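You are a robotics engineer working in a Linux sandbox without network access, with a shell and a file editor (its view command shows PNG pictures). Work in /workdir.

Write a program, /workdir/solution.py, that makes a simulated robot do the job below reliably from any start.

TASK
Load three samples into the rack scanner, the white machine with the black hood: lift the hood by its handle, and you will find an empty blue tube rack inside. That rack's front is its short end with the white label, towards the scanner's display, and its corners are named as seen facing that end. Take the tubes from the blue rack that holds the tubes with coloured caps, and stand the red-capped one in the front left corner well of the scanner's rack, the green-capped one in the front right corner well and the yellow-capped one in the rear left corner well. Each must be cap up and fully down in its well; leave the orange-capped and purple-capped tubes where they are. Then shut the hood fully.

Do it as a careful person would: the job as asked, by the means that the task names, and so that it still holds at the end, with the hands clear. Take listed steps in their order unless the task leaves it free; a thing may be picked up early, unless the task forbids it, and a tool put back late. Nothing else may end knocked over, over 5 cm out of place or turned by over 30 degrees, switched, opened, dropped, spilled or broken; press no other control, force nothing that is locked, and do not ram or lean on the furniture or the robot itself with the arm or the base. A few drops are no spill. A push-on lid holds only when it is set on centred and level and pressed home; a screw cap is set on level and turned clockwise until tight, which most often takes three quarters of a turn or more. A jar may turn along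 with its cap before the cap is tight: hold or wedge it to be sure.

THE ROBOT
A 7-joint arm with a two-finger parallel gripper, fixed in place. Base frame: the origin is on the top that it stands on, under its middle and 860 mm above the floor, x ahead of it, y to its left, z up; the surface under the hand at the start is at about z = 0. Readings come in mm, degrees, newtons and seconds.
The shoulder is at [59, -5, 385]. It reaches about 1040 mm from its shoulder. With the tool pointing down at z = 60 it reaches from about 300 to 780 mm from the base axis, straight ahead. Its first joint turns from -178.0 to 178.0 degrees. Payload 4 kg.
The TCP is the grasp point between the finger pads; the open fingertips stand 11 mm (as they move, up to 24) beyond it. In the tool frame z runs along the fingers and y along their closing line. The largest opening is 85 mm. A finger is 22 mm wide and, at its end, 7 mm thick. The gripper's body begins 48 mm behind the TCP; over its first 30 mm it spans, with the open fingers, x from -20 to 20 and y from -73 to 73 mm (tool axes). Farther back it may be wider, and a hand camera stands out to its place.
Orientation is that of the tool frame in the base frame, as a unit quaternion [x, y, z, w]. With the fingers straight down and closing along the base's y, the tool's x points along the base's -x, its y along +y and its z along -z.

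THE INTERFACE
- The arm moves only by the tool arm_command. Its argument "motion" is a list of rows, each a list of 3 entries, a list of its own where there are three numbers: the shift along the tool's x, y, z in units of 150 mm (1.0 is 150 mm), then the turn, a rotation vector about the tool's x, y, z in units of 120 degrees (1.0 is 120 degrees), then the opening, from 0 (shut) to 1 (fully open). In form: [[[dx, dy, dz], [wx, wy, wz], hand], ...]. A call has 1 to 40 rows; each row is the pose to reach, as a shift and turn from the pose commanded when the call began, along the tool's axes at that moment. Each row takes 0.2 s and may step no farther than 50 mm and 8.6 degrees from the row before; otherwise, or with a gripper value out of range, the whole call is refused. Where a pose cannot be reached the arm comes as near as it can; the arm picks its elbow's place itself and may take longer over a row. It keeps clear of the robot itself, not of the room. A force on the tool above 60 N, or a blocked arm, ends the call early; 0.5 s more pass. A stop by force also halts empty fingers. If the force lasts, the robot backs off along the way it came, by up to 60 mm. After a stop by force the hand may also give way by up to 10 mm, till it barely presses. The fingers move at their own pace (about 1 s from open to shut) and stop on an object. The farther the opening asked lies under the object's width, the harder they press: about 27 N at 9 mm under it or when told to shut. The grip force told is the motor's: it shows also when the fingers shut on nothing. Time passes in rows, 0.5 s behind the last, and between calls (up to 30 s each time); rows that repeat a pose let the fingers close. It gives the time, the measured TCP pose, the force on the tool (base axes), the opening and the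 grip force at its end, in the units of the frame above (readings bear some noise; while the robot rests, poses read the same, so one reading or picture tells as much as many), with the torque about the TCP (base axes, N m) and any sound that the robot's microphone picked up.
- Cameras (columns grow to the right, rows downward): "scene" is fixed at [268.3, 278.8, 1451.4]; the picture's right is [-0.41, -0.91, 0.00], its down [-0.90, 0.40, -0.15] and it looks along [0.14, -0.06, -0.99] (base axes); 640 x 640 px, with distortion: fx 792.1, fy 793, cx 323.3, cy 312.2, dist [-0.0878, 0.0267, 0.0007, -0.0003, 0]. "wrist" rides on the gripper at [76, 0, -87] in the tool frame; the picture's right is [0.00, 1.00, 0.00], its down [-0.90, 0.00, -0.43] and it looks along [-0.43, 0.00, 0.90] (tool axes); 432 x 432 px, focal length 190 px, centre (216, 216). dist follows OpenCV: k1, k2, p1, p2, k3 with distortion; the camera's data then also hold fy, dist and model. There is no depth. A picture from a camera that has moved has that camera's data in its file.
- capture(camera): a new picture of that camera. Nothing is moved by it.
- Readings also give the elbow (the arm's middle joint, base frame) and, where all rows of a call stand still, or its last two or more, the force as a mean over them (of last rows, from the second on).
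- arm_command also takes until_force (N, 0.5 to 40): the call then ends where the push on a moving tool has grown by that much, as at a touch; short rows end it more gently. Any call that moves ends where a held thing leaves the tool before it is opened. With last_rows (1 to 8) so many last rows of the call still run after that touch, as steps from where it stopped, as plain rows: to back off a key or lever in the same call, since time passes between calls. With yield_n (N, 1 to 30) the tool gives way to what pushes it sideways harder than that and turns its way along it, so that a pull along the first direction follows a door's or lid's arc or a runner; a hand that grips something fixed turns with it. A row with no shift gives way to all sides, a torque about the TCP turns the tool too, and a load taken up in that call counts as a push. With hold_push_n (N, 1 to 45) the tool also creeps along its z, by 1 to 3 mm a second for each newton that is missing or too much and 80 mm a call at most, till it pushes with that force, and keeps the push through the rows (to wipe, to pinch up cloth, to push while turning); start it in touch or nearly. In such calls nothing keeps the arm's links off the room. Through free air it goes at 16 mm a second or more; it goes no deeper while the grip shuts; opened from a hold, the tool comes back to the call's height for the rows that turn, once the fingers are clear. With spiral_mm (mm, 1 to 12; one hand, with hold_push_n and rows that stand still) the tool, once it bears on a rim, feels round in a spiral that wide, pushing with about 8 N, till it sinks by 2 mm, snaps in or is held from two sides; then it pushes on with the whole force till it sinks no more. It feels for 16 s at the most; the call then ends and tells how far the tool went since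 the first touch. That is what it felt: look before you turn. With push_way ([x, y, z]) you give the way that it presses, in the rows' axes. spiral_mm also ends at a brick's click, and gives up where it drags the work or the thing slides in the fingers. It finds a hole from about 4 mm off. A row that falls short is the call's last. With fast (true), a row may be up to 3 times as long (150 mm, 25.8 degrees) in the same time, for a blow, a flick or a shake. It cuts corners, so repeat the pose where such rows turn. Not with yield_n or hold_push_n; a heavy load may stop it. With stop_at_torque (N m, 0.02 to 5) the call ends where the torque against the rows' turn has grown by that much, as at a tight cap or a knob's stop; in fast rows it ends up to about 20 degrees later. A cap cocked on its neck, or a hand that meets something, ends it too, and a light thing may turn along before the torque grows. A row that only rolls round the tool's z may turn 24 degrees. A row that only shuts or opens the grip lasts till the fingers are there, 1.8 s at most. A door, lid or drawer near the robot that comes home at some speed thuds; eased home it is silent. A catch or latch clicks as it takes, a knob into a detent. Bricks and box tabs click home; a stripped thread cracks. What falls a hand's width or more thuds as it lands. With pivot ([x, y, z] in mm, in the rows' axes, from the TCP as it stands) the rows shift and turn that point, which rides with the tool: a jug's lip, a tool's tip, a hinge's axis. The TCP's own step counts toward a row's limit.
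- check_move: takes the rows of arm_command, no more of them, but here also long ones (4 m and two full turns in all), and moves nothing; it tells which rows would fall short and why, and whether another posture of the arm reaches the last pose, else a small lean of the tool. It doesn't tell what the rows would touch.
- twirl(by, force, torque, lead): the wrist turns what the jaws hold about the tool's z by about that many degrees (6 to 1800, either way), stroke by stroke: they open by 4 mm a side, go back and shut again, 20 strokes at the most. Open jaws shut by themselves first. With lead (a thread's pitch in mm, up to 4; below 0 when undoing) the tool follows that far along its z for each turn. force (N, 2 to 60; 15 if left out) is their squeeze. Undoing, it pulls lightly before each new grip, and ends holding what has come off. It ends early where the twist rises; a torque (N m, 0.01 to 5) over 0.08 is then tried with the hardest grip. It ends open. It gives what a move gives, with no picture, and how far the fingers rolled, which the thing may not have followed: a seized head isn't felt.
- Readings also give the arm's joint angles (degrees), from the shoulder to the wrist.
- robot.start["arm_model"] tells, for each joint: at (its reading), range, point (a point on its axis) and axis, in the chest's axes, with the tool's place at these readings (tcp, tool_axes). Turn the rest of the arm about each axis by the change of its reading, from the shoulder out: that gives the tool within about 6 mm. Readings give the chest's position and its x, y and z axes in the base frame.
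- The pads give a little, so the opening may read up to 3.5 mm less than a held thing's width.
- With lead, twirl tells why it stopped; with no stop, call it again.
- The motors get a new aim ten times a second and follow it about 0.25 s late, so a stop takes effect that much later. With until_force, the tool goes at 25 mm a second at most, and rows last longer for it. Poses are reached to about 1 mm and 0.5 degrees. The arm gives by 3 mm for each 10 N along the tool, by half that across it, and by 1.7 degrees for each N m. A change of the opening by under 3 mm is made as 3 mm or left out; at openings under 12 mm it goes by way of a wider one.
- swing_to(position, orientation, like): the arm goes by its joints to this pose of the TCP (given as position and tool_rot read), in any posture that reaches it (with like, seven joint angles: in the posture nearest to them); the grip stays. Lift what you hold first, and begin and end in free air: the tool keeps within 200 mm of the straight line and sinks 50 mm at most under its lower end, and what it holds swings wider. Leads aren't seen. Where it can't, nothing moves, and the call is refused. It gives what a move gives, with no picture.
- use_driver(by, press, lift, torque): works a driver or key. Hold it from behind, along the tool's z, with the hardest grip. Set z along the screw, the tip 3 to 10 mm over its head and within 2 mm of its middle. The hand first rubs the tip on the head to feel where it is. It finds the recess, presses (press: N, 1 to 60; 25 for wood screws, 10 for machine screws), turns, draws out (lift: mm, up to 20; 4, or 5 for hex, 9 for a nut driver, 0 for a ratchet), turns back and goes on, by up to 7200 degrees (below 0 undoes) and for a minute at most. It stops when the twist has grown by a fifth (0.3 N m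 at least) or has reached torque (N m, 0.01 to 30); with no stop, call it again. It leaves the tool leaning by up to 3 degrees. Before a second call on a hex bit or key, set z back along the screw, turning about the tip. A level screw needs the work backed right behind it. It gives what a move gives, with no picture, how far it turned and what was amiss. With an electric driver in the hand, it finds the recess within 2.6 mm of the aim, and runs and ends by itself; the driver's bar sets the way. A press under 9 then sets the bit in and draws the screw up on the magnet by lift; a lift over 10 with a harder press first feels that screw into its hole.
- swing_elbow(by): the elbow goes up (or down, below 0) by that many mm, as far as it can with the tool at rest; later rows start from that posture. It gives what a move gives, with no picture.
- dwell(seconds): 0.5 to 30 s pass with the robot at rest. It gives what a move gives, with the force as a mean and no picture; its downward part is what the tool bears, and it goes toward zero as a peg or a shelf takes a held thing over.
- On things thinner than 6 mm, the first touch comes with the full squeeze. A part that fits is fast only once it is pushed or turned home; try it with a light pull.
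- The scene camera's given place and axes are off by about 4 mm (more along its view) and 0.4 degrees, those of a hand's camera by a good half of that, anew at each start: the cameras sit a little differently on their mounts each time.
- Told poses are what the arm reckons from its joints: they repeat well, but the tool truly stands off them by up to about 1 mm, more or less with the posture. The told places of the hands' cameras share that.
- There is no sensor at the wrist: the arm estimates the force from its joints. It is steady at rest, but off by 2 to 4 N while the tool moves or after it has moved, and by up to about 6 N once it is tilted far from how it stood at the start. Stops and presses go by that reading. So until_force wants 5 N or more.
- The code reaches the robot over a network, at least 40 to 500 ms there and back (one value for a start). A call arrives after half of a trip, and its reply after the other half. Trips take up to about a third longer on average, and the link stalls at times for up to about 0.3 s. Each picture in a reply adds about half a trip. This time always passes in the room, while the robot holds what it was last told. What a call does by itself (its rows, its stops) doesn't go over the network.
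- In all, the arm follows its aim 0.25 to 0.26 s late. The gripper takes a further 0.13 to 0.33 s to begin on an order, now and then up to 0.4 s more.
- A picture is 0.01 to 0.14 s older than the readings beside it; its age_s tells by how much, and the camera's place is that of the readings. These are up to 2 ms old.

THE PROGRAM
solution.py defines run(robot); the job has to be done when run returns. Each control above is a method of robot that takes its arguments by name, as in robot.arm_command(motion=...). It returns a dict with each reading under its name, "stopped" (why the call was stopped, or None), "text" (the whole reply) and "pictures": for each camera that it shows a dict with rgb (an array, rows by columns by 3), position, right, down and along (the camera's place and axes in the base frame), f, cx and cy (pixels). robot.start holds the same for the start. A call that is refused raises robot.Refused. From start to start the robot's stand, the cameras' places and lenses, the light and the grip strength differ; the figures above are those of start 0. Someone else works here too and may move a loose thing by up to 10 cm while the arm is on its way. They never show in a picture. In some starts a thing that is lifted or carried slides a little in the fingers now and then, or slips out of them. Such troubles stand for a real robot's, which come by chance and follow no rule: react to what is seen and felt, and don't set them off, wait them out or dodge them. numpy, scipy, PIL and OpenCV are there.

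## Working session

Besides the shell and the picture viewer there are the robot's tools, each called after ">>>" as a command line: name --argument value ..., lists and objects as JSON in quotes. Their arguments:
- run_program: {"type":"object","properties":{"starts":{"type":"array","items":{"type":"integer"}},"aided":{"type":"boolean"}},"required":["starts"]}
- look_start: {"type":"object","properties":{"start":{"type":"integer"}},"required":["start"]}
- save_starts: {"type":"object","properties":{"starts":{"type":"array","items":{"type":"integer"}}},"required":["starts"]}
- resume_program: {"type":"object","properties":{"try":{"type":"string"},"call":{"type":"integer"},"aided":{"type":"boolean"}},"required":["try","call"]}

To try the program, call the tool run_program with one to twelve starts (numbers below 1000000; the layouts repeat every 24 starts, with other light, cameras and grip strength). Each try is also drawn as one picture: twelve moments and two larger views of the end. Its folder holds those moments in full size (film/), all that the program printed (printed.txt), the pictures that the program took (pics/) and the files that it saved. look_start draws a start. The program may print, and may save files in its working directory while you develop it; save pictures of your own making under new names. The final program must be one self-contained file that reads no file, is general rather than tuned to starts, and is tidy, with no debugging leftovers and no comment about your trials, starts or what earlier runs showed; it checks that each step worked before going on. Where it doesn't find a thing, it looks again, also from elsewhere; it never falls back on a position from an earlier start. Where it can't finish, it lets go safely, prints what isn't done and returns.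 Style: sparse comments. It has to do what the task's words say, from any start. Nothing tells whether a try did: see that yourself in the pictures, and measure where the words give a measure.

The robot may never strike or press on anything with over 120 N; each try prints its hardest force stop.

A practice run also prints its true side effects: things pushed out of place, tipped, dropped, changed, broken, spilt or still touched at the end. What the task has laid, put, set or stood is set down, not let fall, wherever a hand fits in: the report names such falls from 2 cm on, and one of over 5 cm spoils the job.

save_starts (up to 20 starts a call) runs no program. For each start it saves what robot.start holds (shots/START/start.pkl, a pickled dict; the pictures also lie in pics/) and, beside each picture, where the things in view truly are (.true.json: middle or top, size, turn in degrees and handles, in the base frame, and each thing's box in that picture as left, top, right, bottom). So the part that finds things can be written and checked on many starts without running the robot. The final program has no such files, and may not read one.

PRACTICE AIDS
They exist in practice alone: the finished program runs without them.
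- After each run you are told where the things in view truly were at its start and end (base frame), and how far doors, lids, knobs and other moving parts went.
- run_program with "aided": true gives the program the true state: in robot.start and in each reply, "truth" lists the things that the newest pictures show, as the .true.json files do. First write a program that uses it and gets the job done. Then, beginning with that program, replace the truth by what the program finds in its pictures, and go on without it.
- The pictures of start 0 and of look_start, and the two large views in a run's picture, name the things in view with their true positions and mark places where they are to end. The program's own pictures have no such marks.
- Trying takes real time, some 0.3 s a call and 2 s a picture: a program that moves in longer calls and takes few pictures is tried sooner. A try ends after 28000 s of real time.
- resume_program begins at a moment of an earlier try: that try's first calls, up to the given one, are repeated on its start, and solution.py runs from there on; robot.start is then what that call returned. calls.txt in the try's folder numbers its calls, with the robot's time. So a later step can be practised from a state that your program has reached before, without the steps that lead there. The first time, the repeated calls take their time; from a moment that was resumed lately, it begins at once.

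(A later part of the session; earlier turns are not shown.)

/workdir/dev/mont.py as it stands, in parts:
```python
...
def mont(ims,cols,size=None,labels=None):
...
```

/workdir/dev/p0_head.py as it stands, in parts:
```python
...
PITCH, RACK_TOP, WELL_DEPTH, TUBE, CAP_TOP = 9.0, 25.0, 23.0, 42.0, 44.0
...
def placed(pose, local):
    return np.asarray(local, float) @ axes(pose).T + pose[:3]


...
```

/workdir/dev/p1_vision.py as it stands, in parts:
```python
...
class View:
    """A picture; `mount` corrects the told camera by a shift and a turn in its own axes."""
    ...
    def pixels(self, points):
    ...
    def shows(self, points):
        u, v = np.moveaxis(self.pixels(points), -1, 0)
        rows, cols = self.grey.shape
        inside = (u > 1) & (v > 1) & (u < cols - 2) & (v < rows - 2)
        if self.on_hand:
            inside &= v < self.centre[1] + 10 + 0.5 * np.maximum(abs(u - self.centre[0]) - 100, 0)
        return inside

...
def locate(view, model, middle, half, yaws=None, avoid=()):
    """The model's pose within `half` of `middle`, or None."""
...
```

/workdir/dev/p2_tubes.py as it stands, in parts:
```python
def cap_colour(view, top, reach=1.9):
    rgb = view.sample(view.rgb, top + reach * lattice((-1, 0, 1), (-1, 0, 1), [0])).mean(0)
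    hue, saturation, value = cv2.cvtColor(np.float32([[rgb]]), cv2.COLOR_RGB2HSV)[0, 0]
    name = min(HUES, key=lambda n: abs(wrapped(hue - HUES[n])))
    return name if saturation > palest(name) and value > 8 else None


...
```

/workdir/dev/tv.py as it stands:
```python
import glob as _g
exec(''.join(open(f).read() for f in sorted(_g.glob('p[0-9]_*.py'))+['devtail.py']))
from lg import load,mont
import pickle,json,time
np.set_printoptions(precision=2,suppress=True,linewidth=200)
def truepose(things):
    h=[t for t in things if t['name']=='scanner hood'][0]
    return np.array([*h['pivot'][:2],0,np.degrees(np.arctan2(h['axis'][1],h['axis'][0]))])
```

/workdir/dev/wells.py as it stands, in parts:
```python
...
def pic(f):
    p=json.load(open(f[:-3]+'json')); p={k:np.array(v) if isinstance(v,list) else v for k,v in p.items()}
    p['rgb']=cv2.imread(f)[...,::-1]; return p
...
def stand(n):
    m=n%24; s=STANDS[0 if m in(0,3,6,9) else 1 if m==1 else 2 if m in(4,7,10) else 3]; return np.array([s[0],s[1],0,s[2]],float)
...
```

View /workdir/dev/z.png

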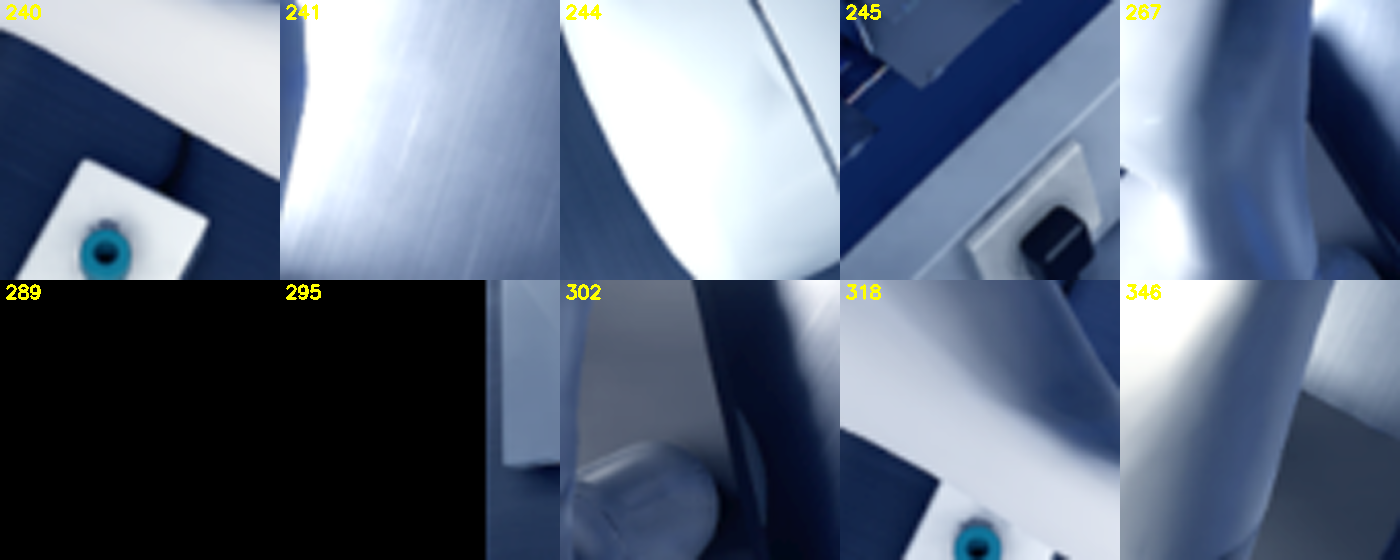

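View /workdir/runs/025_start267/film.png

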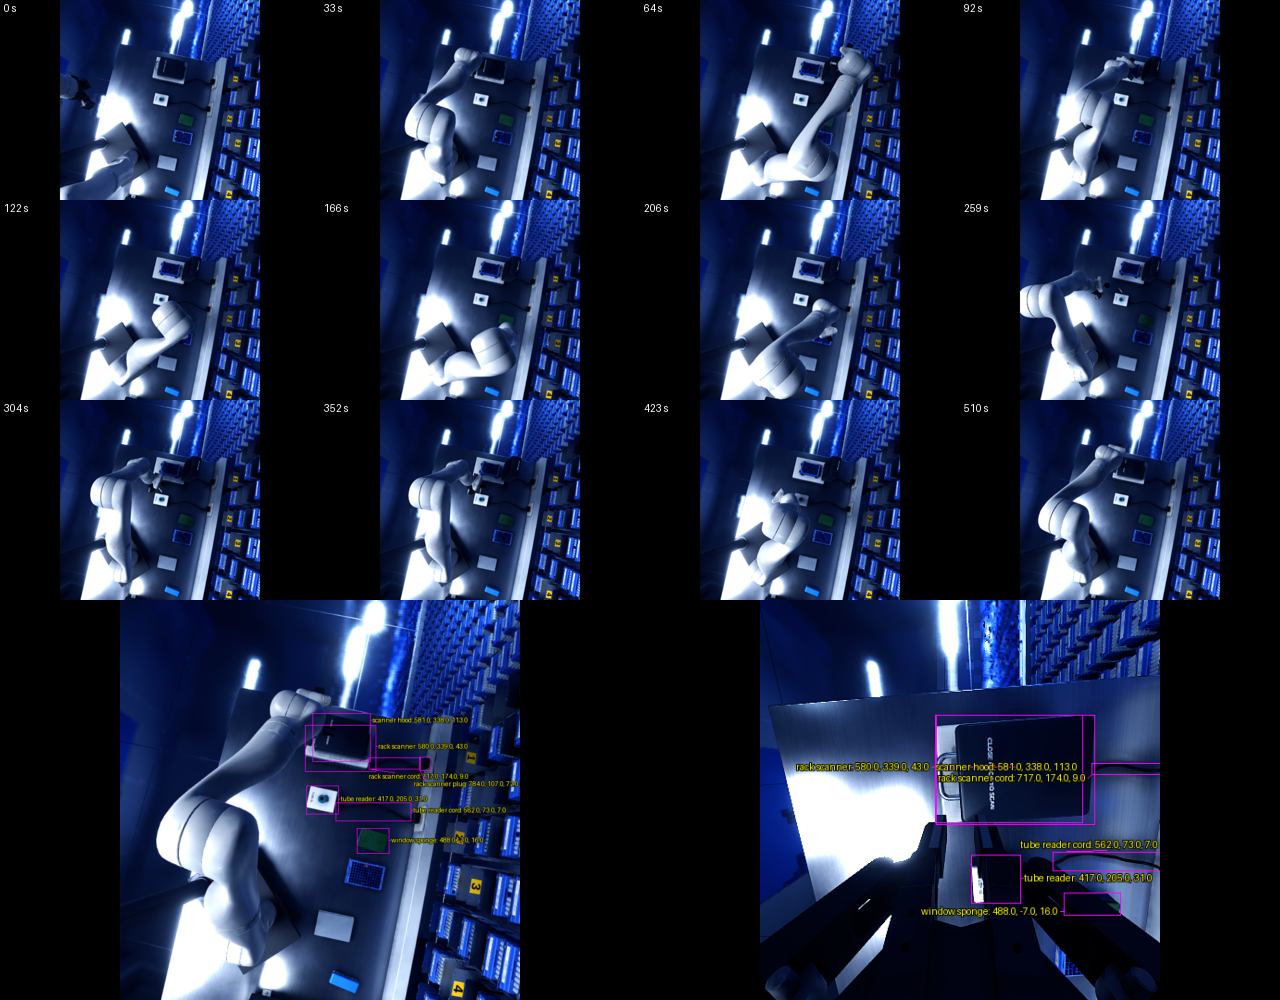

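```bash
cd /workdir/dev; cat > t31.py <<'E'
from wells import *
ims=[];labs=[]
for n,t in((241,101),(245,102),(289,106),(302,108),(244,101)):
    v=View(pic(f'/workdir/runs/025_start{n}/pics/{t}_wrist.png'),np.zeros(6)); S=stand(n)
    p=locate(v,Rack,placed(S,(-430,-90,0)),20,S[3]+np.array([-2,0,2])); top=placed(p,(31.5,4.5,CAP_TOP))
    print(n,'orange pixel',v.pixels(top),'shown',v.shows(top[None]),cap_colour(v,top))
    ims.append((255*(v.pic['rgb'][70:330,86:346,::-1]/255.)**0.7).astype(np.uint8)); labs.append(f'{n} close')
for d in sorted(glob.glob('/workdir/runs/025*')):
    n=int(d.split('start')[1]); src=placed(stand(n),(-430,-90,30)); v=View(pic(d+'/pics/000_scene.png'))
    end=cv2.imread(sorted(glob.glob(d+'/film/*'))[-1]); first=cv2.imread(sorted(glob.glob(d+'/film/*'))[0])
    k=end.shape[0]/640; ref=cv2.resize(np.ascontiguousarray(v.pic['rgb'][...,::-1]),None,fx=k,fy=k)
    x0=cv2.minMaxLoc(cv2.matchTemplate(first,ref,cv2.TM_CCOEFF_NORMED))[3][0]
    u,w=(v.pixels(src)*k).astype(int)+(x0,0); h=int(55*k)
    ims.append((255*(np.pad(end,((h,h),(h,h),(0,0)))[w:w+2*h,u:u+2*h]/255.)**0.7).astype(np.uint8)); labs.append(f'{n} end')
print(end.shape,x0)
cv2.imwrite('z.png',mont(ims,5,(300,300),labs))
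E
python t31.py
```

```text
241 orange pixel [142.63 242.43] shown [False] orange
245 orange pixel [151.71 256.85] shown [False] orange
289 orange pixel [140.83 243.71] shown [False] orange
302 orange pixel [149.13 255.93] shown [False] orange
244 orange pixel [147.03 213.13] shown [ True] orange
(400, 640, 3) 120
```

View /workdir/dev/z.png

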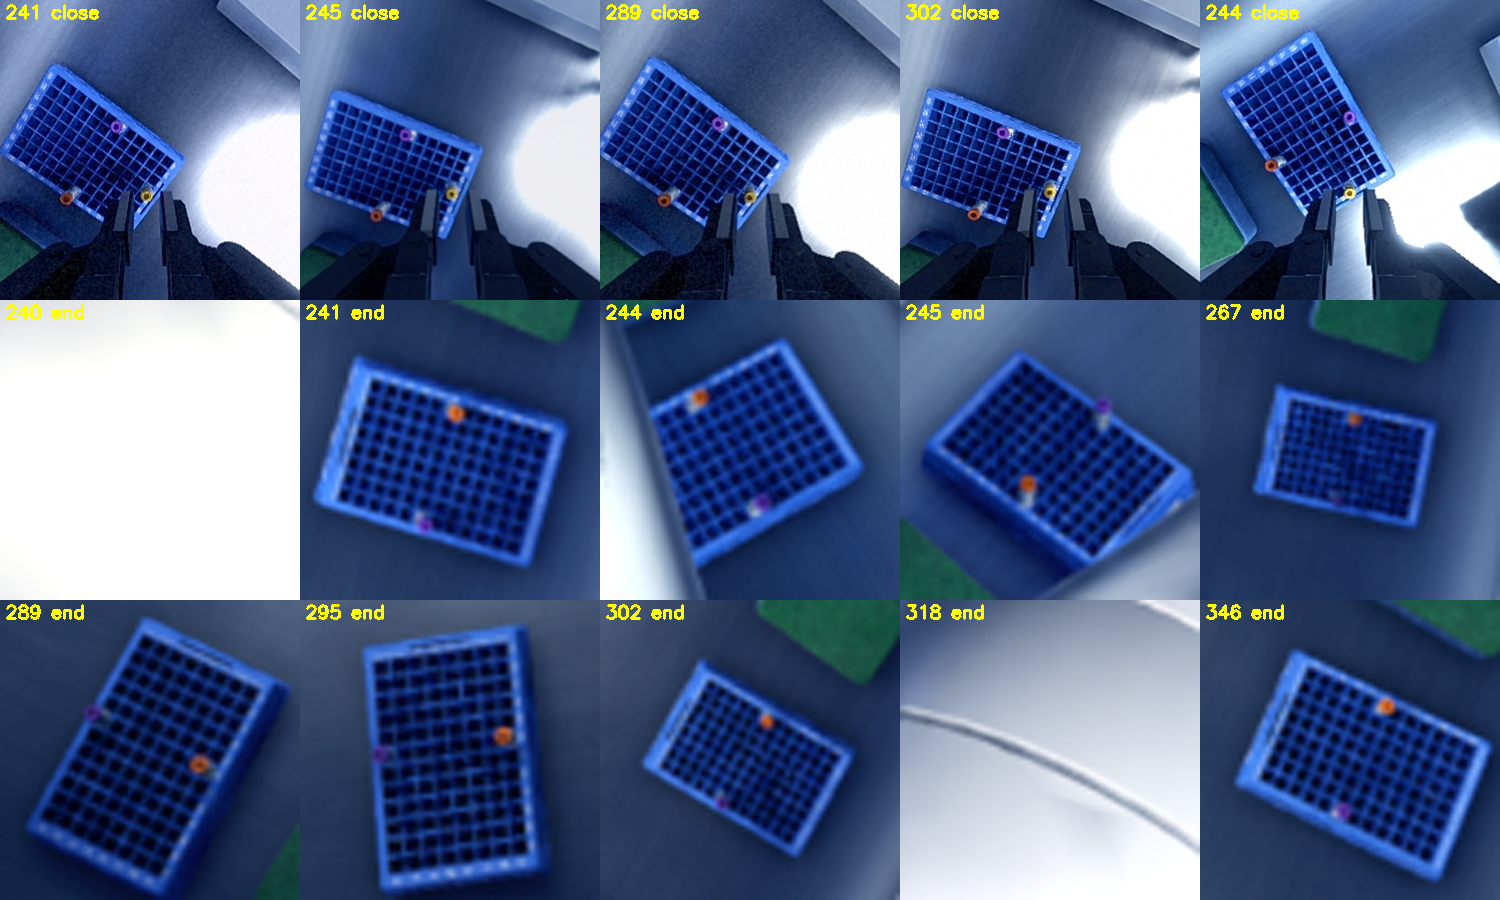

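```bash
cd /workdir; cmp solution.py runs/025_start346/solution.py && echo identical; grep -nE "truth|pickle|imread|imwrite|[^._a-z]open\(|note\(|DEV" solution.py; grep -n "print(" solution.py; grep -n "#" solution.py
```

```text
identical
624:    def open(self, opening):
1135:                print(f"{colour} tube: {trouble}")
1163:        print(f"Stopped: {trouble}")
1168:            print(f"Not done: the {colour}-capped tube is not in its well.")
1170:        print("Not done: the hood is not shut.")
14:# Sizes in mm. A pose is (x, y, z, yaw in degrees); a rack's lies under its middle.
18:# The scanner's pose lies under its hinge: x to the left as one faces it, y to its front.
27:TIP, WRIST = 23.8, 310.0  # from the TCP on to the shut fingertips and back to the wrist
28:LEAN, SLANT = 15.0, 20.0  # of the hand as it takes a standing tube, or a lying one
30:CRUISE, LOW_CRUISE = 165.0, 120.0  # TCP heights for passing over things with a tube upright, or level
82:# ---------------------------------------------------------------- seeing
444:# ---------------------------------------------------------------- moving
634:# ---------------------------------------------------------------- the job
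642:        self.caps = {}  # tops of the tubes that stand in racks
643:        self.astray = {}  # where tubes that are in neither hand nor rack were last
656:    # -- keeping clear
725:    # -- looking
876:    # -- the hood
934:    # -- the tubes
```

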